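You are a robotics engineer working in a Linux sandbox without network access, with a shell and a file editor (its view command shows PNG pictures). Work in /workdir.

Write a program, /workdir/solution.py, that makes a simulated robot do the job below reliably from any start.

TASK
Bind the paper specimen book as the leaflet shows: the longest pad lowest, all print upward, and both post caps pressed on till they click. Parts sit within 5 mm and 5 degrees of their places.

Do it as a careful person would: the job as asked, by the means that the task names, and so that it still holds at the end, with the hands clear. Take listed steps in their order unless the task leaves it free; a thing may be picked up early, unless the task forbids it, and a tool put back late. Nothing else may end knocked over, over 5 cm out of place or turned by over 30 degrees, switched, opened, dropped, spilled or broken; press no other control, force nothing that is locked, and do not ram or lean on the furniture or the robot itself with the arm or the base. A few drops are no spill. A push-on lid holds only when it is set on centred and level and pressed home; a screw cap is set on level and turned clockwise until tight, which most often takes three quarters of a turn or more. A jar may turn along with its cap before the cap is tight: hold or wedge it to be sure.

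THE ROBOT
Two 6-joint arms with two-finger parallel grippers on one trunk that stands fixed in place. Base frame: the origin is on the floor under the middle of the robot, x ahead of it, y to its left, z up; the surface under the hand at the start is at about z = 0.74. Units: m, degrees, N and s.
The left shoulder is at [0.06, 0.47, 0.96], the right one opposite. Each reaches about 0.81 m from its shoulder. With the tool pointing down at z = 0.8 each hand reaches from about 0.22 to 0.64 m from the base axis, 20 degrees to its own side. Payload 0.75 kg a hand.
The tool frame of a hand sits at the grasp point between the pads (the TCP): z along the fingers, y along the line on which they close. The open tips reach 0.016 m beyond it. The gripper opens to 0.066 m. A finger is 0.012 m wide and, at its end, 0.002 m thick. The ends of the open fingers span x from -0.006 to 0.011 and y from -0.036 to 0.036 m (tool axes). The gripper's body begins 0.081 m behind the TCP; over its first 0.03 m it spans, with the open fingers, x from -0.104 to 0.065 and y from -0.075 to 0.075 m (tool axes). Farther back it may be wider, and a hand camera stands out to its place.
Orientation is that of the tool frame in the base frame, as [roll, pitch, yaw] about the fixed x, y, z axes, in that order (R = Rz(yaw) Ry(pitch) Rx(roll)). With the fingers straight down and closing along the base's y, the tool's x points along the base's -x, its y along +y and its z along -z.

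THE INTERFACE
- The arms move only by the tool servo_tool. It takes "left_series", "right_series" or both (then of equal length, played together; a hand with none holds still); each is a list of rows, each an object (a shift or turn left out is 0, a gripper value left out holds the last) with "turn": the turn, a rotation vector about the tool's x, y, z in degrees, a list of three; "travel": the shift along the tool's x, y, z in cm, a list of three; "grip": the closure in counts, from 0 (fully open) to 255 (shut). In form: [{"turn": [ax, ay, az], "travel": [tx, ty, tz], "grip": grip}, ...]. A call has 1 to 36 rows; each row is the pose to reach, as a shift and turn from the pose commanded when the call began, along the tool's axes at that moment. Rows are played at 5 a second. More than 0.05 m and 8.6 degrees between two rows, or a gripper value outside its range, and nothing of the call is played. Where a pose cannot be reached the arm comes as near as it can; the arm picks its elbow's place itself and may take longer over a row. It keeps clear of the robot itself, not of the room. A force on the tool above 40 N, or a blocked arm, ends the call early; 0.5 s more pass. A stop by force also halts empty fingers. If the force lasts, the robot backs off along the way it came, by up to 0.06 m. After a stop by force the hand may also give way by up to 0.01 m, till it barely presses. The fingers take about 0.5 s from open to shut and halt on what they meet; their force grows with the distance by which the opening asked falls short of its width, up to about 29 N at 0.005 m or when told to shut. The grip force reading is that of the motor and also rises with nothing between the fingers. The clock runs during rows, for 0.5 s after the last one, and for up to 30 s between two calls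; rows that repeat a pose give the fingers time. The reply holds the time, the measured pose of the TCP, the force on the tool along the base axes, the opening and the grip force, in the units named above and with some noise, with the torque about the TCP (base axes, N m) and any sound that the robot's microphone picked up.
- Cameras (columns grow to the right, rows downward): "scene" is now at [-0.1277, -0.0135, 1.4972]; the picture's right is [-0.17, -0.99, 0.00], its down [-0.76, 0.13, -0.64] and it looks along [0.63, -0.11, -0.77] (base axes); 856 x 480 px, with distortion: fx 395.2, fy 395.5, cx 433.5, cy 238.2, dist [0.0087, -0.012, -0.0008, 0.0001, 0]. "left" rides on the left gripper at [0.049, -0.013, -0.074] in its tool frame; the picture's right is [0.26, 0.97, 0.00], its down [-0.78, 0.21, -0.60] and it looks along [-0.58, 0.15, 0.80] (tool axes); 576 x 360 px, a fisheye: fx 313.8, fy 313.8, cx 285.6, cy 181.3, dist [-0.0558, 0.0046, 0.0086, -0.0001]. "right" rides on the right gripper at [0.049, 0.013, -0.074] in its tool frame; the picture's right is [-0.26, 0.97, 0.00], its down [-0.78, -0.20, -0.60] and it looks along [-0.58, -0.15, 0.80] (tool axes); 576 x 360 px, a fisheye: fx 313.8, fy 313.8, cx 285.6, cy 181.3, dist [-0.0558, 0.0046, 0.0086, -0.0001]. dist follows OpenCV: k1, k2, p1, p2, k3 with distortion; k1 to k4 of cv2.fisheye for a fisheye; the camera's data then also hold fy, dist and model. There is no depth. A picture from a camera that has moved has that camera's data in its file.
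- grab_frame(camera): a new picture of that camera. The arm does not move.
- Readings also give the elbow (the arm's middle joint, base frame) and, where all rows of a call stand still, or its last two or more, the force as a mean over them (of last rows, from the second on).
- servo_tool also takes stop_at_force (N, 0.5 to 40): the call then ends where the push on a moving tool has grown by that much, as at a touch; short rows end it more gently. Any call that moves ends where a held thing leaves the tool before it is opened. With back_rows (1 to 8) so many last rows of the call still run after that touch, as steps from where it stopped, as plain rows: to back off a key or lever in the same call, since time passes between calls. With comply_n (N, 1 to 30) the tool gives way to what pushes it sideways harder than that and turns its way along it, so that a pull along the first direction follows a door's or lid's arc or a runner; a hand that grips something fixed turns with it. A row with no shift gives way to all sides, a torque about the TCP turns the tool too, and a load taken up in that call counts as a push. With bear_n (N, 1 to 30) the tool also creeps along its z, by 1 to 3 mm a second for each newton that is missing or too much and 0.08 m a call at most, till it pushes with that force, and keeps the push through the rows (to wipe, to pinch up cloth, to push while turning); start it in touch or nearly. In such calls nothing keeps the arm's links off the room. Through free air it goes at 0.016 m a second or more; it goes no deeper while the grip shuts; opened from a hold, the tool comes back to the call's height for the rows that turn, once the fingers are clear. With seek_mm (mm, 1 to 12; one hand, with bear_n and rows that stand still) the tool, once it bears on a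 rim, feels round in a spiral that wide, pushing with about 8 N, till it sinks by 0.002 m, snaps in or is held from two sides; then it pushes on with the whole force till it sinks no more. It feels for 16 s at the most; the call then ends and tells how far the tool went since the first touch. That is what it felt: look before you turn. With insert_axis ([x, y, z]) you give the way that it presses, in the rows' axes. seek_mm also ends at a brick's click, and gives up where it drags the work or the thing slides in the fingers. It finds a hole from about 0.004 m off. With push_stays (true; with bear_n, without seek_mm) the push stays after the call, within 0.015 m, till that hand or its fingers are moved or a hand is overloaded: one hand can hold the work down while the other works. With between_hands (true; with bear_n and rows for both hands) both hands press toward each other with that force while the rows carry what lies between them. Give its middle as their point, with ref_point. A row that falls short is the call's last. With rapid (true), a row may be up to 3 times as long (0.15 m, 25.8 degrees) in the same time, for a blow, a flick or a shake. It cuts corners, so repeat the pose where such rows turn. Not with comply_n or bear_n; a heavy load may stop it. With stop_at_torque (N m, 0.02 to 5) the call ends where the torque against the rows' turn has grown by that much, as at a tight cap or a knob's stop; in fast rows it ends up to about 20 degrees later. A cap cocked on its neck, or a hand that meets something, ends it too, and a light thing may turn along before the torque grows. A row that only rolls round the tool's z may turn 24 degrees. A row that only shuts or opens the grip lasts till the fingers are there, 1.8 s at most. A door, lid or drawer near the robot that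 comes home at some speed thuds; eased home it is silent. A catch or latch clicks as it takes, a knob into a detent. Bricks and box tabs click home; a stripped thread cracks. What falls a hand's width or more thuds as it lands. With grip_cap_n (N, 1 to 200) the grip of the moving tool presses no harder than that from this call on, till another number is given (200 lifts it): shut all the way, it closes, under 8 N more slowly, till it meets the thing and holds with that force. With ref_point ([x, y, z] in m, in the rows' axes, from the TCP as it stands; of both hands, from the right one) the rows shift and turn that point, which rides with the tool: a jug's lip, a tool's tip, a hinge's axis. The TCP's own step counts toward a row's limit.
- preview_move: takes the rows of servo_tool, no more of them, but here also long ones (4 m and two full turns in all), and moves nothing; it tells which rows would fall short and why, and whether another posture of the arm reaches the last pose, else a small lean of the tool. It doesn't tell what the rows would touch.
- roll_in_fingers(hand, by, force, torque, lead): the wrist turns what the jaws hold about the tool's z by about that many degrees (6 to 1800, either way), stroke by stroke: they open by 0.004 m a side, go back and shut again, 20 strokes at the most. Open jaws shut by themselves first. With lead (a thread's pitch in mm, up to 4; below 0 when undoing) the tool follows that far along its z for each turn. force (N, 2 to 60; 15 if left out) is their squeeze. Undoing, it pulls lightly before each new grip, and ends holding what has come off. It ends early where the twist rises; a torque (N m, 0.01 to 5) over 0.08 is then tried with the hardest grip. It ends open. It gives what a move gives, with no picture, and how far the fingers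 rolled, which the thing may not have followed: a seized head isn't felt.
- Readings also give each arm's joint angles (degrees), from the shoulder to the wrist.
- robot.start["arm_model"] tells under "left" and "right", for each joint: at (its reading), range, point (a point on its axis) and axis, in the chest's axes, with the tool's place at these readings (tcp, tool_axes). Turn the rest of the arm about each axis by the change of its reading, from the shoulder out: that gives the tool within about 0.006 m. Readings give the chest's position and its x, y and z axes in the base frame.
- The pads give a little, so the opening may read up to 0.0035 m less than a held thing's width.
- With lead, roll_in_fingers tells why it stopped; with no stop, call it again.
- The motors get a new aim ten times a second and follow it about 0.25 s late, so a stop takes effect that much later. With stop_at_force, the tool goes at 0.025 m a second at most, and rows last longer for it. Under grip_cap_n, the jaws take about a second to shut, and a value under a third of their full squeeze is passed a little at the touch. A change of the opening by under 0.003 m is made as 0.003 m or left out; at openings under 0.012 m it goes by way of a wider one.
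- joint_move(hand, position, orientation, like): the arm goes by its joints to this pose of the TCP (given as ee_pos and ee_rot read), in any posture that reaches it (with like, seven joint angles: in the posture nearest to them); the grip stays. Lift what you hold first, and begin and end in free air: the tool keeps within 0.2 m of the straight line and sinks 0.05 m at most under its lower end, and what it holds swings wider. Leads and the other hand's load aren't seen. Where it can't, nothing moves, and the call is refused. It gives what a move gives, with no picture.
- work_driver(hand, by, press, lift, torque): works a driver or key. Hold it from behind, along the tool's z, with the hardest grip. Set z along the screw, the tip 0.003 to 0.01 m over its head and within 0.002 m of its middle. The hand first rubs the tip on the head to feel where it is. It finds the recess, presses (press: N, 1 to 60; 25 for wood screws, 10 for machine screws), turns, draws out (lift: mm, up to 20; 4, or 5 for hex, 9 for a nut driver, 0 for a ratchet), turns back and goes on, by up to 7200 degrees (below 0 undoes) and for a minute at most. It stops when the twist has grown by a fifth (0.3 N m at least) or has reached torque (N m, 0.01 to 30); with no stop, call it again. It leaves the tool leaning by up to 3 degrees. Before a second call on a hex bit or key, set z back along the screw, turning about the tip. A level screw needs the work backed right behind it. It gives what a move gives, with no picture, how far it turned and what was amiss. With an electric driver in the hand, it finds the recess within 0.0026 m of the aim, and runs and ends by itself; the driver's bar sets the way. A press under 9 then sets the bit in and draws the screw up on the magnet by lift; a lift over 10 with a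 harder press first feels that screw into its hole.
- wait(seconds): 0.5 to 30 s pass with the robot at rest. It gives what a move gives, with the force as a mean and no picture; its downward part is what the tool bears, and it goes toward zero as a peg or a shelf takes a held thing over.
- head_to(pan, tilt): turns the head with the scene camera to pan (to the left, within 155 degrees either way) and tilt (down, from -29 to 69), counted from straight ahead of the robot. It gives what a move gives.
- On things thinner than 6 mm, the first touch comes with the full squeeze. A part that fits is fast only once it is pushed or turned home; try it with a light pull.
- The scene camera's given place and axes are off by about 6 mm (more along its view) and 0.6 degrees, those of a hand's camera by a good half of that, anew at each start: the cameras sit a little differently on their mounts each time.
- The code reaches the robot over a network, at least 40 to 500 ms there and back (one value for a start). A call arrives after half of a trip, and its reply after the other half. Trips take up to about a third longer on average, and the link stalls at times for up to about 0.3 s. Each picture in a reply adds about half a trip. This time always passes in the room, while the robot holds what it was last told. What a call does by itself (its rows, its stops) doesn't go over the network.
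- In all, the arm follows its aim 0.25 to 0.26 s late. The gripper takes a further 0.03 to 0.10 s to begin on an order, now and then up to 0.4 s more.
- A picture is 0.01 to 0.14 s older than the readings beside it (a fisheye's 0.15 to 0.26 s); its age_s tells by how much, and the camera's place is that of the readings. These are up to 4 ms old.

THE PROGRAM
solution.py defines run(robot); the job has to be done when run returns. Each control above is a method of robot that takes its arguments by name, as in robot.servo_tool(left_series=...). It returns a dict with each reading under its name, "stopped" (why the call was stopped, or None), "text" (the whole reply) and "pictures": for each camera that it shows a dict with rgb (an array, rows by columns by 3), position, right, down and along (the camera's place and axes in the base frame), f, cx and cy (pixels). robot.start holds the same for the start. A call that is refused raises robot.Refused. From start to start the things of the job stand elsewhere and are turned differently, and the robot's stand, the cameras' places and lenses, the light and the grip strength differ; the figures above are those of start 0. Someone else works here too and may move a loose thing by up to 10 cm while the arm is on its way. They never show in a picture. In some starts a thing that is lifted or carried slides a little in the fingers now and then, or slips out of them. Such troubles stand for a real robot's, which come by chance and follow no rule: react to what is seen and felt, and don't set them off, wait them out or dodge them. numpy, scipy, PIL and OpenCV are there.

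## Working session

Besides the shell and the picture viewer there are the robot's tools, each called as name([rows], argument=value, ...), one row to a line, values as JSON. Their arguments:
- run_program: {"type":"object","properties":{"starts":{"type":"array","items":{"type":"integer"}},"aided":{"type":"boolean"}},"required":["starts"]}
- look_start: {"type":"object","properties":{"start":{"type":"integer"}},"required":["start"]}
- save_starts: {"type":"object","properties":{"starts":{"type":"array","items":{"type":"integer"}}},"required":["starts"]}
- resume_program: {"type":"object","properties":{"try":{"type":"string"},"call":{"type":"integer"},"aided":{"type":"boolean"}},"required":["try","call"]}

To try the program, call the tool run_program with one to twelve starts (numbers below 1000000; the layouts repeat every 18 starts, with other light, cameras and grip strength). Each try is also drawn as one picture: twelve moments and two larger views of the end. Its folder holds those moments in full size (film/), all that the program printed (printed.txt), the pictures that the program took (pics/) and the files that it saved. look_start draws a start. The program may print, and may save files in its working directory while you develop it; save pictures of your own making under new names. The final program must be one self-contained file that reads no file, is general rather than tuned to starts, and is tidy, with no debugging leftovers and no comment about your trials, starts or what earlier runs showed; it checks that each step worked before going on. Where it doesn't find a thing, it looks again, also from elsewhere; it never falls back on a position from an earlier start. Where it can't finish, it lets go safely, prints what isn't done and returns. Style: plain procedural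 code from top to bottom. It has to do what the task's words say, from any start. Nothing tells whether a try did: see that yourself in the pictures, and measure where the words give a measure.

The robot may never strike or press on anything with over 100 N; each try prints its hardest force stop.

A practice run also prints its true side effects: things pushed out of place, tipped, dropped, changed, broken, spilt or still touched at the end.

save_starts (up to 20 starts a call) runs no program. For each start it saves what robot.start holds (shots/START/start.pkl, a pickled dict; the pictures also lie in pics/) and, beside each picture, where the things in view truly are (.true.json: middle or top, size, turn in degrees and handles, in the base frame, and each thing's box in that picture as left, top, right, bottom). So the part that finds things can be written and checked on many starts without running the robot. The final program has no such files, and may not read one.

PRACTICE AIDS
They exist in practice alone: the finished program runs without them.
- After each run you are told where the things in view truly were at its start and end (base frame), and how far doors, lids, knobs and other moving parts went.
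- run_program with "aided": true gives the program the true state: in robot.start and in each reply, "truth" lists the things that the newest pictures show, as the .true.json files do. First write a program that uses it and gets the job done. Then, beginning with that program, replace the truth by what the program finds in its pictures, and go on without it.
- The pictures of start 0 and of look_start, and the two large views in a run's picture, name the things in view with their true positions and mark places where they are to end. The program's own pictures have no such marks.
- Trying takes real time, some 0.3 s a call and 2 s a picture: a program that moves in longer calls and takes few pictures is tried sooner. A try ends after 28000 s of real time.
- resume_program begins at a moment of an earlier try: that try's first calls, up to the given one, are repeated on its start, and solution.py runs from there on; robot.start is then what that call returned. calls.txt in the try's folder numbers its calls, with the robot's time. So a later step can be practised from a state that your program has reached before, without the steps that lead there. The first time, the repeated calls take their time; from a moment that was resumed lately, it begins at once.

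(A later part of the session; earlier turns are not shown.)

View /workdir/v.png

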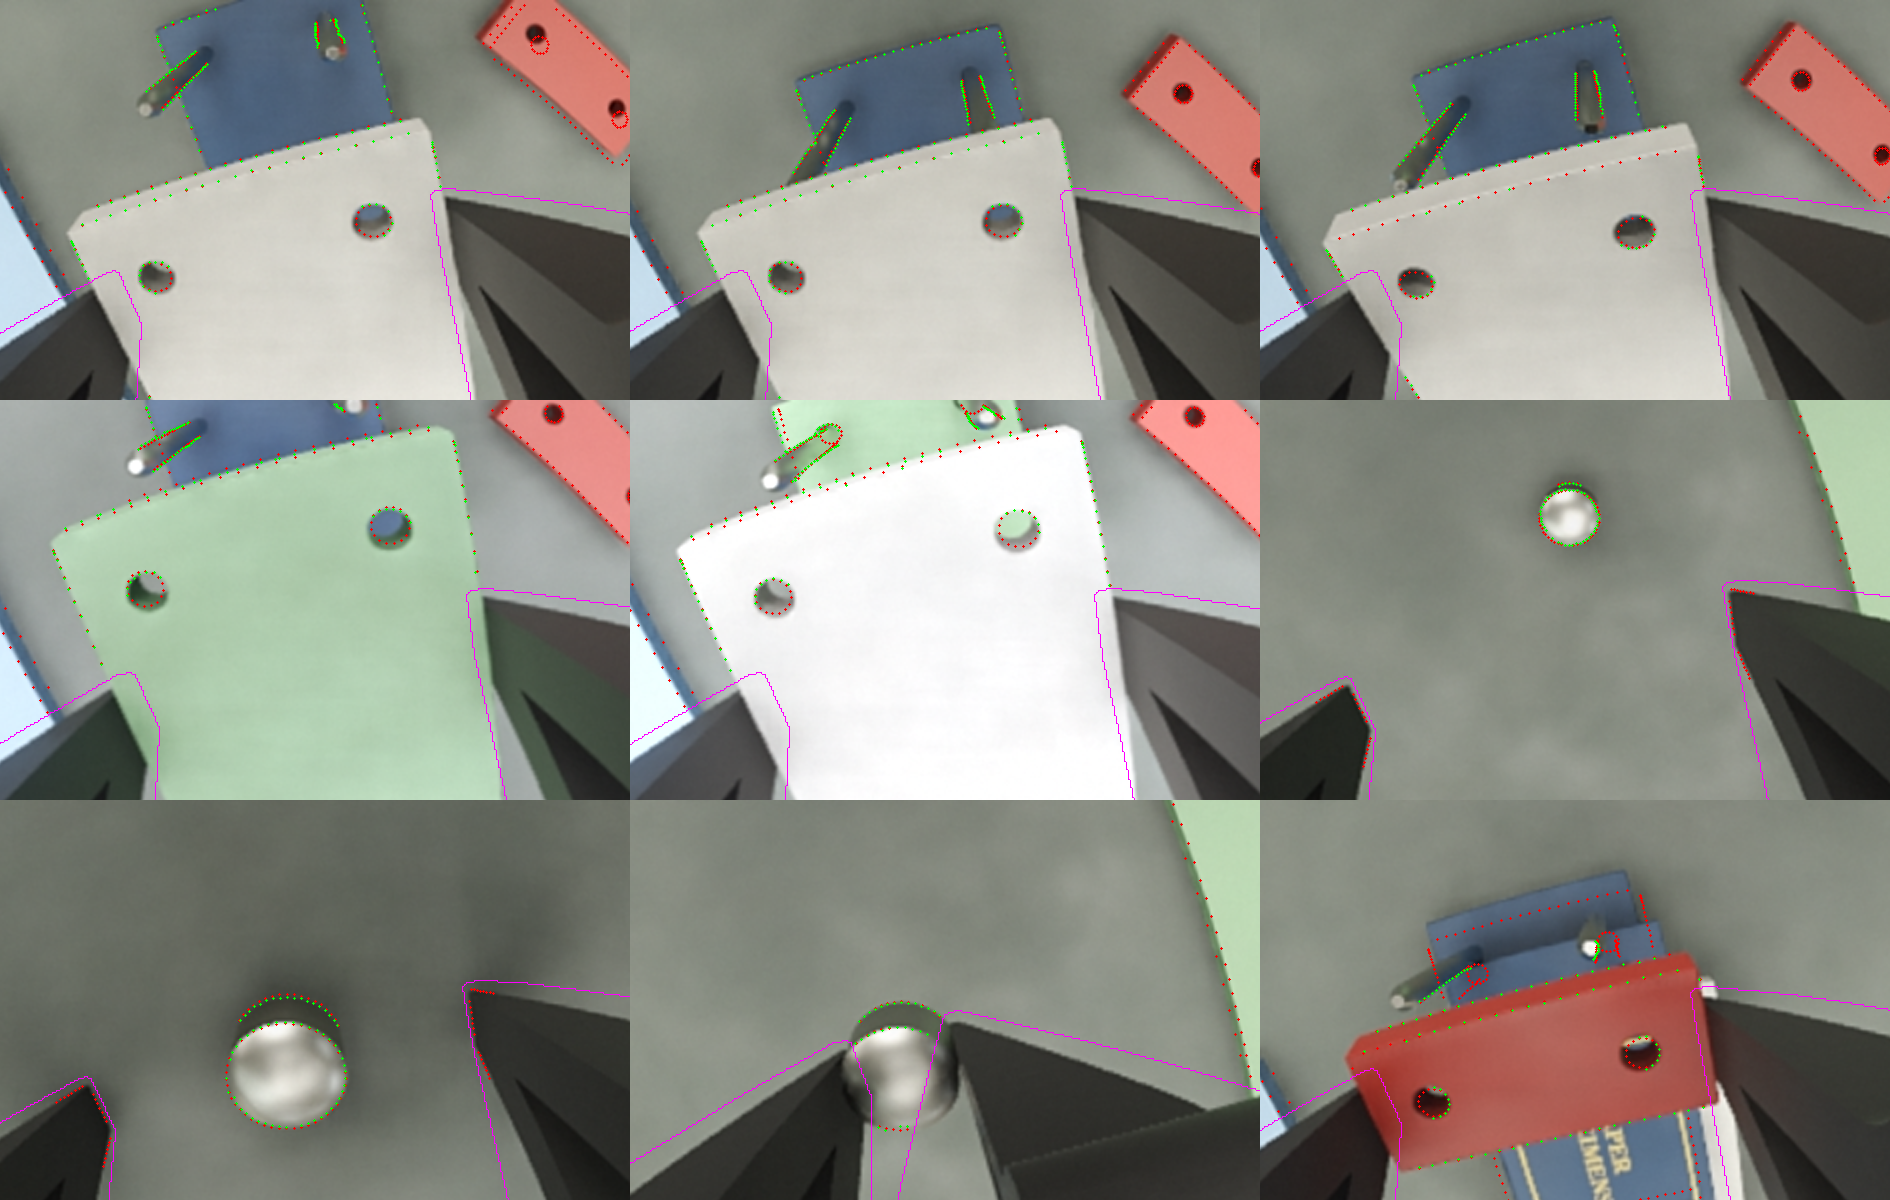

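```bash
cd /workdir; ls -la . src dev runs; cat src/p1.py
```

```text
.:
total 110484
drwxr-xr-x  9 agent agent     4096 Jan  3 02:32 .
drwxr-xr-x 22 root  root      4096 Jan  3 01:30 ..
drwxr-xr-x  2 agent agent     4096 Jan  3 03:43 __pycache__
-rw-r--r--  1 agent agent 97396422 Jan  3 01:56 cal.pkl
-rw-r--r--  1 agent agent    47771 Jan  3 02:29 coldata.pkl
drwxr-xr-x  2 agent agent     4096 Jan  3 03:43 dev
-rw-r--r--  1 agent agent  3303481 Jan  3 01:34 m0.png
-rw-r--r--  1 agent agent  3648083 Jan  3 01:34 m1.png
-rw-r--r--  1 agent agent  3469543 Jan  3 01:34 m2.png
drwxr-xr-x  2 agent agent     4096 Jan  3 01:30 pics
drwxr-xr-x 13 agent agent     4096 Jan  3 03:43 runs
drwxr-xr-x 38 agent agent     4096 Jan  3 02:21 shots
-rw-r--r--  1 agent agent    35078 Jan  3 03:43 solution.py
drwxr-xr-x  2 agent agent     4096 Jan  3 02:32 src
drwxr-xr-x  3 agent agent     4096 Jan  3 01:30 start0
-rw-r--r--  1 agent agent  1964345 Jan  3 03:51 v.png
-rw-r--r--  1 agent agent  3218810 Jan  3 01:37 v2.png

dev:
total 136
drwxr-xr-x 2 agent agent 4096 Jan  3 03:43 .
drwxr-xr-x 9 agent agent 4096 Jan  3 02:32 ..
-rw-r--r-- 1 agent agent  751 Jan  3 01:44 an1.py
-rw-r--r-- 1 agent agent  987 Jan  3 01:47 an2.py
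-rw-r--r-- 1 agent agent 2179 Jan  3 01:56 an3.py
-rw-r--r-- 1 agent agent 1634 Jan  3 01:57 an4.py
-rw-r--r-- 1 agent agent 1698 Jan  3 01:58 an5.py
-rw-r--r-- 1 agent agent 1288 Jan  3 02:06 an6.py
-rw-r--r-- 1 agent agent  777 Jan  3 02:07 an7.py
-rw-r--r-- 1 agent agent 3397 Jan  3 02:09 an8.py
-rw-r--r-- 1 agent agent 1772 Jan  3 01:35 base.py
-rw-r--r-- 1 agent agent  898 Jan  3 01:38 cam.py
-rw-r--r-- 1 agent agent 1244 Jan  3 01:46 col.py
-rw-r--r-- 1 agent agent 1432 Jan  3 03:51 dbg.py
-rw-r--r-- 1 agent agent  186 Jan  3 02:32 e1.py
-rw-r--r-- 1 agent agent 1110 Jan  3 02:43 e2.py
-rw-r--r-- 1 agent agent 1489 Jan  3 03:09 e3.py
-rw-r--r-- 1 agent agent 2073 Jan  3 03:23 e4.py
-rw-r--r-- 1 agent agent 1794 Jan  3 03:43 e5.py
-rw-r--r-- 1 agent agent 4338 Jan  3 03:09 exp_common.py
-rw-r--r-- 1 agent agent 1323 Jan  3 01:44 kin.py
-rw-r--r-- 1 agent agent 1876 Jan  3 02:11 lay.py
-rw-r--r-- 1 agent agent  289 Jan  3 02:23 lib.py
-rw-r--r-- 1 agent agent  129 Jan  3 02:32 mkexp.sh
-rw-r--r-- 1 agent agent  630 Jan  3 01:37 mont.py
-rw-r--r-- 1 agent agent 3437 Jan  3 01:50 mot.py
-rw-r--r-- 1 agent agent  866 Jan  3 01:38 ov0.py
-rw-r--r-- 1 agent agent  810 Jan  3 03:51 rp.py
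-rw-r--r-- 1 agent agent 1551 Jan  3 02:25 t1.py
-rw-r--r-- 1 agent agent 2949 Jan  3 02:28 t2.py
-rw-r--r-- 1 agent agent  806 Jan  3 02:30 t3.py
-rw-r--r-- 1 agent agent 6118 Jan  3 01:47 vis.py

runs:
total 52
drwxr-xr-x 13 agent agent 4096 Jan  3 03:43 .
drwxr-xr-x  9 agent agent 4096 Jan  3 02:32 ..
drwxr-xr-x  3 agent agent 4096 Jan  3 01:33 002_start1
drwxr-xr-x  4 agent agent 4096 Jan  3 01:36 003_start0
drwxr-xr-x  4 agent agent 4096 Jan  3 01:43 004_start0
drwxr-xr-x  4 agent agent 4096 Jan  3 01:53 005_start0
drwxr-xr-x  4 agent agent 4096 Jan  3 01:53 005_start13
drwxr-xr-x  4 agent agent 4096 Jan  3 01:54 005_start7
drwxr-xr-x  4 agent agent 4096 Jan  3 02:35 007_start0
drwxr-xr-x  4 agent agent 4096 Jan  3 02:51 008_start18
drwxr-xr-x  4 agent agent 4096 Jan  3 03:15 009_start18
drwxr-xr-x  4 agent agent 4096 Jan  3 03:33 010_start18
drwxr-xr-x  4 agent agent 4096 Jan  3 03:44 011_start36

src:
total 44
drwxr-xr-x 2 agent agent  4096 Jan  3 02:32 .
drwxr-xr-x 9 agent agent  4096 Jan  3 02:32 ..
-rw-r--r-- 1 agent agent  9172 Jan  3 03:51 p1.py
-rw-r--r-- 1 agent agent 15677 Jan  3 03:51 p2.py
-rw-r--r-- 1 agent agent  4508 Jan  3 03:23 p4.py
"""Bind the paper specimen book.

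The head camera finds the parts. The hand cameras match their edges to a model, which also
calibrates the arms. Each part is brought within reach, threaded on the posts and checked;
the caps are pressed on last. Lengths are in metres and angles in radians.
"""
from types import SimpleNamespace as Record

import cv2
import numpy as np
from scipy.linalg import block_diag
from scipy.spatial.transform import Rotation

MM, DEG = 1e-3, np.pi / 180
inv, norm = np.linalg.inv, np.linalg.norm

# A part's frame lies on its underside, midway between the holes; x points to the tail.
TABLE = 0.74
WIDTH, LEAD, HOLE_Y, HOLE_RADIUS = 56 * MM, 12 * MM, 17.25 * MM, 2.6 * MM
POST_TOP, POST_RADIUS = 70 * MM, 2.25 * MM
CAP_RADIUS, CAP_HEIGHT, REST_HEIGHT = 9 * MM, 12 * MM, 12 * MM
# In the leaflet's order: name, kind, length and thickness (mm), and RGB less that of the table.
LAYERS = [
    ("back board", "board", 204, 3, (-33, -17, 18)),
    ("green pad", "pad", 200, 8, (46, 68, 43)),
    ("pink pad", "pad", 181, 8, (98, 59, 75)),
    ("blue pad", "pad", 162, 8, (50, 66, 89)),
    ("yellow pad", "pad", 143, 8, (101, 88, 22)),
    ("orange pad", "pad", 124, 8, (98, 54, 2)),
    ("white pad", "pad", 105, 8, (96, 89, 92)),
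    ("front cover", "cover", 86, 3, (-32, -18, 12)),
    ("spine bar", "bar", 24, 8, (67, -28, -31)),
]

UPPER_ARM, FOREARM, HAND = 0.3058, 0.300, 0.200
FULL_OPENING, TIP_Z, TIP_X = 66 * MM, 16 * MM, 5 * MM


class Setback(Exception):
    """A step did not work, so that the scene has to be looked at afresh."""


# ---------------------------------------------------------------- geometry

def spin_about(axis, angle):
    """Rotation matrices about a coordinate axis, for one angle or an array of them."""
    i, j = (axis + 1) % 3, (axis + 2) % 3
    R = np.zeros(np.shape(angle) + (3, 3))
    R[..., axis, axis] = 1
    R[..., i, i] = R[..., j, j] = np.cos(angle)
    R[..., j, i] = np.sin(angle)
    R[..., i, j] = -R[..., j, i]
    return R


def pose(position=(0, 0, 0), R=np.eye(3)):
    T = np.eye(4)
    T[:3, :3], T[:3, 3] = R, position
    return T


def flat(x, y, z, yaw=0.0):
    return pose((x, y, z), spin_about(2, yaw))


def pointing_down(yaw, pitch=0.0):
    """Tool axes: the hand camera looks towards yaw, and pitch swings the fingers that way."""
    return spin_about(2, yaw) @ spin_about(1, np.pi - pitch)


def nudge(six):
    return pose(six[:3], cv2.Rodrigues(np.array(six[3:], float))[0])


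def as_six(T):
    return np.r_[T[:3, 3], Rotation.from_matrix(T[:3, :3]).as_rotvec()]


def apply(T, points):
    return np.asarray(points) @ T[:3, :3].T + T[:3, 3]


def raised(T, height):
    return pose((0, 0, height)) @ T


def yaw_of(T):
    return np.arctan2(T[1, 0], T[0, 0])


def tilt_of(T):
    return np.arccos(min(1.0, T[2, 2]))


def lattice(*axes):
    return np.stack(np.meshgrid(*axes, indexing="ij"), -1).reshape(-1, len(axes))


def spread(shift, turn):
    """Standard deviations of a pose, from mm and degrees (one value, or one for each axis)."""
    return np.r_[np.ones(3) * shift * MM, np.ones(3) * turn * DEG]


# ---------------------------------------------------------------- arm kinematics

def forward(arm, q):
    """Tool pose for azimuth, shoulder lean, elbow bend, forearm roll, wrist pitch and spin."""
    upper = spin_about(2, q[0]) @ spin_about(1, q[1])
    fore = upper @ spin_about(1, q[2])
    R = fore @ spin_about(2, q[3]) @ spin_about(1, q[4]) @ spin_about(2, q[5])
    return pose(arm.shoulder + UPPER_ARM * upper[:, 2] + FOREARM * fore[:, 2] + HAND * R[:, 2], R)


def joints_for(arm, T):
    """Joint angles for one tool pose or an array of them; the elbow is straight if too far."""
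    wrist = T[..., :3, 3] - HAND * T[..., :3, 2] - arm.shoulder
    cosine = ((wrist ** 2).sum(-1) - UPPER_ARM ** 2 - FOREARM ** 2) / (2 * UPPER_ARM * FOREARM)
    bend = np.arccos(np.clip(cosine, -1, 1))
    lean = (np.arctan2(norm(wrist[..., :2], axis=-1), wrist[..., 2])
            - np.arctan2(FOREARM * np.sin(bend), UPPER_ARM + FOREARM * np.cos(bend)))
    azimuth = np.arctan2(wrist[..., 1], wrist[..., 0])
    M = spin_about(1, -lean - bend) @ spin_about(2, -azimuth) @ T[..., :3, :3]
    return np.stack([azimuth, lean, bend, np.arctan2(M[..., 1, 2], M[..., 0, 2]),
                     np.arccos(np.clip(M[..., 2, 2], -1, 1)),
                     np.arctan2(M[..., 2, 1], -M[..., 2, 0])], -1)


def wrist_radius(q):
    return UPPER_ARM * np.sin(q[1]) + FOREARM * np.sin(q[1] + q[2])


def joint_errors(q, calibration):
    """How far the joints truly stand from their readings: offsets, and sag under the weight."""
    levers = [wrist_radius(q) / 0.5 - 1, np.sin(q[1] + q[2]) - 0.8, np.sin(q[1] + q[2] + q[4])]
    errors = calibration[:6].copy()
    errors[[1, 2, 4]] += calibration[6:9] * levers
    return errors


# ---------------------------------------------------------------- belief
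# One Kalman filter (job.x, job.P) holds the errors of the arms, of their cameras and of the
# parts' poses. A body hangs on a parent: on nothing, on the board or on an arm.

ARM_DRIFT = spread(1.2, 0.3)
LYING = spread([5, 5, 0.2], [0.1, 0.1, 3])


def new_slot(job, sigma):
    job.x = np.r_[job.x, np.zeros(len(sigma))]
    job.P = block_diag(job.P, np.diag(np.square(sigma)))
    return np.arange(len(job.x) - len(sigma), len(job.x))


def new_body(job, kind, sigma, parent=None, anchor=np.eye(4), **more):
    return Record(kind=kind, slot=new_slot(job, sigma), parent=parent, anchor=anchor, **more)


def where(body, x):
    if body is None:
        return np.eye(4)
    own = x[body.slot]
    if body.kind == "arm":
        return forward(body, body.q + joint_errors(body.q, own)) @ nudge(own[9:])
    return where(body.parent, x) @ body.anchor @ nudge(own)


def sensitivity(body, x):
    """How the body shifts and turns about the base origin with each entry of the state."""
    J = np.zeros((6, len(x)))
    back, link = inv(where(body, x)), body
    while link is not None:
        for i in link.slot:
            moved = x.copy()
            moved[i] += 1e-6
            D = where(body, moved) @ back
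            J[:, i] = np.r_[D[:3, 3], D[2, 1], D[0, 2], D[1, 0]] / 1e-6
        link = link.parent
    return J


def assume(job, part, T, sigma, parent=None):
    """Forget what was known of a part and take it to be at T, give or take sigma."""
    part.parent, part.anchor, part.known = parent, inv(where(parent, job.x)) @ T, True
    job.x[part.slot] = job.P[part.slot] = job.P[:, part.slot] = 0
    loosen(job, part, sigma)


def loosen(job, part, sigma):
    job.P[part.slot, part.slot] += np.square(sigma)


def note_pose(job, arm, reading):
    """Take in a reading of the tool pose. The arm's local error drifts as it travels."""
    step = as_six(inv(forward(arm, arm.q)) @ reading)
    keep = np.exp(-(norm(step[:3]) + 0.1 * norm(step[3:])) / 0.15)
    local = arm.slot[9:]
    job.x[local] *= keep
    job.P[local] *= keep
    job.P[:, local] *= keep
    job.P[local, local] += (1 - keep ** 2) * ARM_DRIFT ** 2
    arm.q = joints_for(arm, reading)


def read_pose(reply, side):
    turn = Rotation.from_euler("xyz", reply[side + "_ee_rot"], degrees=True)
    return pose(reply[side + "_ee_pos"], turn.as_matrix())


def picture_pose(picture):
    axes = np.transpose([picture["right"], picture["down"], picture["along"]])
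    return pose(picture["position"], Rotation.from_matrix(axes).as_matrix())


def new_arm(job, side):
    sigma = np.r_[np.array([3, 2.5, 2.5, 5, 2.5, 2.5, 0.7, 0.7, 0.5]) * DEG, ARM_DRIFT]
    arm = new_body(job, "arm", sigma, name=side, grip=0, held=None, lag=np.zeros((2, 6)),
                   shoulder=np.array([0.06, 0.47 if side == "left" else -0.47, 0.96]))
    start = job.robot.start
    arm.aim = read_pose(start, side)
    arm.q, arm.way = joints_for(arm, arm.aim), np.ones(6, int)
    arm.opening = start[side + "_opening"]
    mount = inv(arm.aim) @ picture_pose(start["pictures"][side])
    arm.camera = new_body(job, "camera", spread([2.5, 2.5, 3.5], 0.35), arm, mount)
    arm.fingers = new_body(job, "fingers", spread(0.2, 0.1), arm, name="fingers",
                           rim=finger_rim())
    return arm


def new_part(job, name, kind, low, high, shade=None):
    part = new_body(job, kind, LYING, name=name, low=np.array(low), high=np.array(high),
                    shade=shade, known=False, bound=False, rests_on=0.0)
    part.rim = cap_rim() if kind == "cap" else layer_rim(part)
    return part


def new_job(robot):
    job = Record(robot=robot, x=np.zeros(0), P=np.zeros((0, 0)), leaflet=None, free=None,
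                 rng=np.random.default_rng(0))
    job.arms = [new_arm(job, side) for side in ("left", "right")]
    job.parts = [new_part(job, name, kind, (-LEAD, -WIDTH / 2, 0),
                          (length * MM - LEAD, WIDTH / 2, thickness * MM), shade)
                 for name, kind, length, thickness, shade in LAYERS]
    job.parts += [new_part(job, name, "cap", (-CAP_RADIUS, -CAP_RADIUS, 0),
                           (CAP_RADIUS, CAP_RADIUS, CAP_HEIGHT))
                  for name in ("first cap", "second cap")]
    job.board = job.parts[0]
    return job
```

```bash
cd /workdir; cat src/p2.py
```

```text
# ---------------------------------------------------------------- pictures

def project(picture, points):
    """Pixels of points given in the camera's frame."""
    x, y, z = np.moveaxis(points, -1, 0)
    k = picture["dist"]
    if picture["model"] == "fisheye":
        r = np.hypot(x, y) + 1e-12
        angle = np.arctan2(r, z)
        bent = angle * np.polyval([k[3], k[2], k[1], k[0], 1], np.minimum(angle, 1.5) ** 2)
        u, v = x * bent / r, y * bent / r
    else:
        a, b = x / np.maximum(z, 1e-3), y / np.maximum(z, 1e-3)
        r2 = np.minimum(a * a + b * b, 3)
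        scale = np.polyval([k[4], k[1], k[0], 1], r2)
        u = a * scale + 2 * k[2] * a * b + k[3] * (r2 + 2 * a * a)
        v = b * scale + 2 * k[3] * a * b + k[2] * (r2 + 2 * b * b)
    return np.stack([picture["f"] * u + picture["cx"], picture["fy"] * v + picture["cy"]], -1)


def sample(image, pixels):
    """Image values at a list or a table of pixels; zero outside of the image."""
    table = np.clip(pixels, -9, 3000).astype(np.float32).reshape(-1, pixels.shape[-2], 2)
    values = cv2.remap(image, table[..., 0], table[..., 1], cv2.INTER_LINEAR)
    return values.reshape(pixels.shape[:-1] + image.shape[2:])


def blurred(image, sigma):
    return cv2.GaussianBlur(image, (0, 0), sigma)


def colour_distance(view, colours, shade):
    """How unlike a shade these colours are; brightness and saturation count for little."""
    expected = np.minimum(view.table + np.float32(shade), 255) - view.table
    seen = colours - view.table
    hue, seen_hue = expected - expected.mean(), seen - seen.mean(-1, keepdims=True)
    saturation = np.clip(seen_hue @ hue / (hue @ hue + 1e-6), 0.7, 1.2)
    return np.hypot(norm(seen_hue - saturation[..., None] * hue, axis=-1),
                    0.3 * (seen.mean(-1) - expected.mean()))


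def hidden(job, x, eye, points, seen=None, margin=1.5 * MM):
    """Which points lie behind some part other than the one that is seen."""
    covered = np.zeros(len(points), bool)
    for part in job.parts:
        if part.known and part is not seen:
            back = inv(where(part, x))
            start = apply(back, eye)
            ray = apply(back, points) - start + 1e-12
            grow = np.array([margin, margin, -0.8 * MM])
            ends = (np.array([part.low - grow, part.high + grow])[:, None] - start) / ray
            enter, leave = ends.min(0).max(1), ends.max(0).min(1)
            covered |= (enter < leave) & (enter < 1) & (leave > 0)
    return covered


def finger_corners(opening, sign, back):
    """Corners of a finger's cross-sections at these distances from its tip (tool frame)."""
    return np.array([(x, sign * (opening / 2 + y), TIP_Z - b) for b in back
                     for x in (-0.5 * MM - 0.17 * b, 10.3 * MM + 0.25 * b)
                     for y in (0, 2 * MM + 0.4 * b)])


def new_view(job, picture, camera):
    """Prepare a picture: where it is clear of the fingers, and the colour of the table in it."""
    rgb = picture["rgb"].astype(np.float32)
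    view = Record(picture=picture, camera=camera, clear=np.ones(rgb.shape[:2], np.float32),
                  scaled={step: blurred(rgb, 0.6 if step < 1 else step) for step in SEARCH_STEPS})
    view.rgb = view.scaled[0.5]
    eye, arm = where(camera, job.x), camera.parent
    for sign in (-1, 1) if arm else ():
        corners = finger_corners(arm.opening, sign, np.arange(0, 0.121, 0.01))
        pixels = project(picture, apply(inv(eye) @ where(arm, job.x), corners))
        outline = cv2.convexHull(pixels.round().astype(np.int32))
        cv2.fillConvexPoly(view.clear, outline, 0)
        cv2.polylines(view.clear, [outline], True, 0, 4)
    spots = job.free if job.free is not None else lattice(
        np.arange(0.3, 0.6, 0.01), np.arange(-0.3, 0.3, 0.01), [TABLE])
    pixels = project(picture, apply(inv(eye), spots))
    shown = (sample(view.clear, pixels) > 0.99) & ~hidden(job, job.x, eye[:3, 3], spots)
    colours = sample(view.rgb, pixels)[shown]
    colours = colours[colours.min(1) > 70]
    view.table = np.median(colours if len(colours) > 10 else rgb.reshape(-1, 3), 0)
    return view


# ---------------------------------------------------------------- matching edges

SIDE, END, HOLE, FOOT, POST = range(5)
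SEARCH_STEPS = (4, 2, 1, 0.5)
STEPS_ACROSS = np.arange(-24, 25)


def edge(kind, points, along, outward, radius=0.0, slack=0.0):
    """An edge of a model. With a radius it is one flank of a rod; slack is its inaccuracy."""
    count = len(points)
    return dict(point=np.array(points, float), along=np.ones((count, 3)) * along,
                outward=np.ones((count, 3)) * outward, kind=np.full(count, kind),
                radius=np.full(count, radius), slack=np.full(count, slack))


def ring(kind, centre, radius, count, sense=1, slack=0.0):
    radial = spin_about(2, np.arange(count) * 2 * np.pi / count)[:, :, 0]
    return edge(kind, centre + radius * radial, np.cross((0, 0, 1), radial), sense * radial,
                slack=slack)


def new_rim(edges):
    rim = Record(**{key: np.concatenate([e[key] for e in edges]) for key in edges[0]})
    rim.group = np.repeat(np.arange(len(edges)), [len(e["kind"]) for e in edges])
    return rim


def layer_rim(part):
    """The edges of a layer. On a pad, the printed line stands in for the tail's top edge."""
    tail, top = part.high[0], part.high[2]
    across = np.arange(-25, 26, 2.5) * MM
    lengthwise = -LEAD + 2 * MM + (tail + LEAD - 4 * MM) * np.linspace(
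        0, 1, 12 if part.kind == "bar" else 44) ** (1 if part.kind == "bar" else 1.6)
    printed = 3.2 * MM if part.kind == "pad" else 0.0
    edges = [edge(END, lattice([-LEAD], across, [top]), (0, 1, 0), (-1, 0, 0)),
             edge(FOOT, lattice([-LEAD], across, [0]), (0, 1, 0), (-1, 0, 0), slack=0.2 * MM),
             edge(END, lattice([tail - printed], across, [top]), (0, 1, 0), (1, 0, 0),
                  slack=0.3 * printed),
             edge(FOOT, lattice([tail], across, [0]), (0, 1, 0), (1, 0, 0), slack=0.2 * MM)]
    for sign in (-1, 1):
        y = sign * WIDTH / 2
        edges += [edge(SIDE, lattice(lengthwise, [y], [top]), (1, 0, 0), (0, sign, 0)),
                  edge(FOOT, lattice(lengthwise[::2], [y], [0]), (1, 0, 0), (0, sign, 0),
                       slack=0.2 * MM)]
        if part.kind == "board":
            axis = lattice([0], [sign * HOLE_Y], np.arange(8, 64, 3) * MM)
            edges += [edge(POST, axis, (0, 0, flank), 0, POST_RADIUS) for flank in (-1, 1)]
        else:
            edges.append(ring(HOLE, np.array([0, sign * HOLE_Y, top]), HOLE_RADIUS, 16, -1))
    return new_rim(edges)


def cap_rim():
    return new_rim([ring(SIDE, np.array([0, 0, CAP_HEIGHT]), CAP_RADIUS, 48, slack=0.2 * MM),
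                    ring(FOOT, np.zeros(3), CAP_RADIUS, 48, slack=0.3 * MM)])


def finger_rim():
    """The outline of the open fingertips."""
    edges = []
    for sign in (-1, 1):
        tip = np.array([0, sign * FULL_OPENING / 2, TIP_Z])
        back = np.arange(1.5, 9)[:, None] * MM
        far, near = np.array([-0.17, 0, -1]), np.array([0.25, sign * 0.27, -1])
        edges += [edge(SIDE, tip + (-0.4 * MM, 0, 0) + back * far, far, (0, -sign, 0)),
                  edge(SIDE, tip + (10.3 * MM, 0, 0) + back * near, near, (1, 0, 0)),
                  edge(SIDE, tip + lattice(np.arange(2, 9) * MM, [0], [0]), (1, 0, 0),
                       (0, -sign, 0))]
    return new_rim(edges)


def predict_edges(view, x, body):
    """Pixels of a body's edge points, the normals there, and the shift along them per motion."""
    eye, T, rim = where(view.camera, x), where(body, x), body.rim
    points, along = apply(T, rim.point), rim.along @ T[:3, :3].T
    flank = np.cross(along, points - eye[:3, 3])
    flank /= norm(flank, axis=1, keepdims=True)
    outward = np.where(rim.radius[:, None] > 0, flank, rim.outward @ T[:3, :3].T)
    points = points + rim.radius[:, None] * outward
    local = apply(inv(eye), points)
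    pixels = project(view.picture, local)
    slope = np.stack([project(view.picture, local + 1e-6 * axis) - pixels
                      for axis in eye[:3, :3]], -1) / 1e-6
    tangent = np.einsum("nij,nj->ni", slope, along)
    normal = tangent[:, ::-1] * [1, -1] / (norm(tangent, axis=1, keepdims=True) + 1e-12)
    normal *= np.sign(np.einsum("ni,nij,nj->n", normal, slope, outward))[:, None]
    pull = np.einsum("ni,nij->nj", normal, slope)
    return Record(points=points, pixels=pixels, normal=normal, gain=(pull * outward).sum(1),
                  wall=-pull @ T[:3, 2] * np.ptp(rim.point[rim.kind != POST, 2]),
                  jacobian=np.hstack([pull, np.cross(points, pull)]))


def visible_edges(job, view, x, body, guess):
    """Which edge points the picture should show."""
    near = guess.pixels[:, None] + np.arange(-3, 4)[:, None] * guess.normal[:, None]
    if body.kind == "fingers":
        return np.ones(len(near), bool)
    kind = body.rim.kind
    return ((sample(view.clear, near) > 0.99).all(1) & (guess.gain * MM > 0.4)
            & ((kind != FOOT) | (guess.wall > 3)) & ((kind != HOLE) | (guess.gain * MM > 1.2))
            & ~hidden(job, x, where(view.camera, x)[:3, 3], guess.points, body))


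def rim_colours(job, view, x, part):
    """The colour of a layer's top next to each point of its rim."""
    spots = lattice(np.linspace(part.low[0] + 3 * MM, part.high[0] - 3 * MM, 30),
                    np.linspace(-25 * MM, 25 * MM, 9), [part.high[2]])
    eye, points = where(view.camera, x), apply(where(part, x), spots)
    pixels = project(view.picture, apply(inv(eye), points))
    colours = sample(view.rgb, pixels)
    own = colour_distance(view, colours, part.shade)
    fits = ((own < 24) & (own < colour_distance(view, colours, (0, 0, 0)))
            & (sample(view.clear, pixels) > 0.99) & ~hidden(job, x, eye[:3, 3], points, part))
    if fits.any():
        fits &= norm(colours - np.median(colours[fits], 0), axis=1) < 60
    weights = (1 + ((part.rim.point[:, None] - spots) ** 2).sum(2) / 0.015 ** 2) ** -3 * fits
    usual = np.minimum(view.table + part.shade, 255)
    return (weights @ colours + 1e-9 * usual) / (weights.sum(1, keepdims=True) + 1e-9)


def edge_evidence(job, view, x, body, guess, step):
    """Across each predicted edge point: how the colour changes, and how like that edge it is."""
    pixels = guess.pixels[:, None] + step * STEPS_ACROSS[:, None] * guess.normal[:, None]
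    profile = sample(view.scaled[step], pixels)
    inner, outer = np.roll(profile, 3, 1), np.roll(profile, -3, 1)
    change = norm(np.roll(profile, -1, 1) - np.roll(profile, 1, 1), axis=2)
    if body.kind == "fingers":
        like = np.clip(3 - 4 * inner.max(2) / view.table.max(), 0, 1) * (
            outer.max(2) > inner.max(2))
    elif body.kind == "cap":
        like = np.ones_like(change)
    else:
        top, kind = rim_colours(job, view, x, body)[:, None], body.rim.kind[:, None]
        unlike = norm(inner - top, axis=2)
        like = np.exp(-(unlike / 28) ** 2) * (norm(outer - top, axis=2) > unlike + 3)
        hues = inner / (inner.mean(2, keepdims=True) + 1) - top / top.mean(2, keepdims=True)
        like = np.where(kind == FOOT, 0.7 * np.exp(-(norm(hues, axis=2) / 0.16) ** 2), like)
        like = np.where(kind == POST, 0.7, like)
    if body.kind != "fingers":
        clear = sample(view.clear, pixels) > 0.99
        like = like * np.roll(clear, 3, 1) * np.roll(clear, -3, 1)
    like[:, np.abs(STEPS_ACROSS) > 20] = 0
    return change, like * change ** 2 / (change ** 2 + 9 ** 2)


def best_motion(rng, jacobian, evidence, doubt, mean):
    """The motion of a body that brings most edge points on to evidence, by guided sampling."""
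    evidence = cv2.GaussianBlur(np.float32(evidence), (5, 1), 0.9)
    rows, firmness = np.arange(len(evidence)), inv(doubt)
    scatter = inv(firmness + jacobian.T @ jacobian / len(rows) / 7 ** 2)
    centre = np.zeros(6)
    for _ in range(6):
        tries = centre + rng.standard_normal((500, 6)) @ np.linalg.cholesky(scatter).T
        tries[0] = centre
        columns = np.clip((tries @ jacobian.T).round(), -24, 24).astype(int) + 24
        surprise = np.einsum("ni,ij,nj->n", tries - mean, firmness, tries - mean)
        best = tries[np.argsort(0.4 * surprise - evidence[rows, columns].sum(1))[:30]]
        centre, scatter = best[0], 0.1 * scatter + np.cov(best.T)
    return centre


def fit_body(job, view, body):
    """Fit the belief to a body's edges, coarse to fine, without changing it yet."""
    x, prior, rim = job.x.copy(), inv(job.P), body.rim
    motion = sensitivity(body, x) - sensitivity(view.camera, x)
    doubt = motion @ job.P @ motion.T + 1e-12 * np.eye(6)
    guess = predict_edges(view, x, body)
    pull = guess.jacobian[visible_edges(job, view, x, body, guess)]
    blur = np.sqrt(np.einsum("ni,ij,nj->n", pull, doubt, pull).mean())
    for step in [s for s in SEARCH_STEPS if s <= 1 or 2.5 * s < blur] + [0.5]:
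        asked = visible_edges(job, view, x, body, guess)
        if asked.sum() < 8:
            return None
        change, evidence = edge_evidence(job, view, x, body, guess, step)
        shift = guess.jacobian / step @ best_motion(
            job.rng, guess.jacobian[asked] / step, evidence[asked], doubt, motion @ (job.x - x))
        score = (evidence * (change >= np.roll(change, 1, 1)) * (change >= np.roll(change, -1, 1))
                 * np.exp(-((STEPS_ACROSS - shift[:, None]) / 3) ** 2))
        best, good = np.clip(score.argmax(1), 2, 46), asked & (score.max(1) > 0.08)
        peak = np.take_along_axis(change, best[:, None] + np.arange(-2, 3), 1)
        peak = np.maximum(peak - 0.5 * peak[:, 2:3], 0) + 1e-9
        offset = step * (STEPS_ACROSS[best] + peak @ np.arange(-2, 3) / peak.sum(1))
        pixels = guess.pixels + offset[:, None] * guess.normal
        merged = (guess.wall > 0) & (guess.wall < 4) & (rim.kind <= END) & (body.kind != "fingers")
        sigma = 0.6 * step + rim.slack * guess.gain + 0.4 * merged + 0.3 * (rim.kind == POST)
        trust = good / (1 + np.bincount(rim.group, good)[rim.group] / 5) / sigma ** 2
        stray = offset - step * shift
        for _ in range(3):
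            error = ((pixels - guess.pixels) * guess.normal).sum(1)
            weighted = guess.jacobian.T * trust / (1 + (stray / (3 * sigma)) ** 2) ** 2
            information = prior + motion.T @ (weighted @ guess.jacobian) @ motion
            x = x + np.linalg.solve(information, prior @ (job.x - x) + motion.T @ weighted @ error)
            guess = predict_edges(view, x, body)
            stray = ((pixels - guess.pixels) * guess.normal).sum(1)
    return Record(body=body, x=x, information=information, asked=asked, pixels=pixels,
                  stray=stray, good=good & (np.abs(stray) < 0.7 + 1.5 * sigma))


def support(fit, *kinds):
    """The share of these edges' points that were found; nan if too few are in view."""
    asked = fit.asked & np.isin(fit.body.rim.kind, kinds)
    return fit.good[asked].mean() if asked.sum() >= 8 else np.nan


def match_body(job, view, body):
    """Update the belief from a body's edges. Returns the fit, or None if they aren't there."""
    if edges_in_view(job, view, body) < 12:
        return None
    fit = fit_body(job, view, body)
    if fit is None or not support(fit, SIDE, END, POST) > 0.5 or support(fit, SIDE) < 0.5:
        return None
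    if support(fit, END) < 0.3 and not support(fit, HOLE, POST) > 0.5:
        return None
    job.x, job.P = fit.x, inv(fit.information)
    job.P = (job.P + job.P.T) / 2
    return fit


def edges_in_view(job, view, body):
    return visible_edges(job, view, job.x, body, predict_edges(view, job.x, body)).sum()
```

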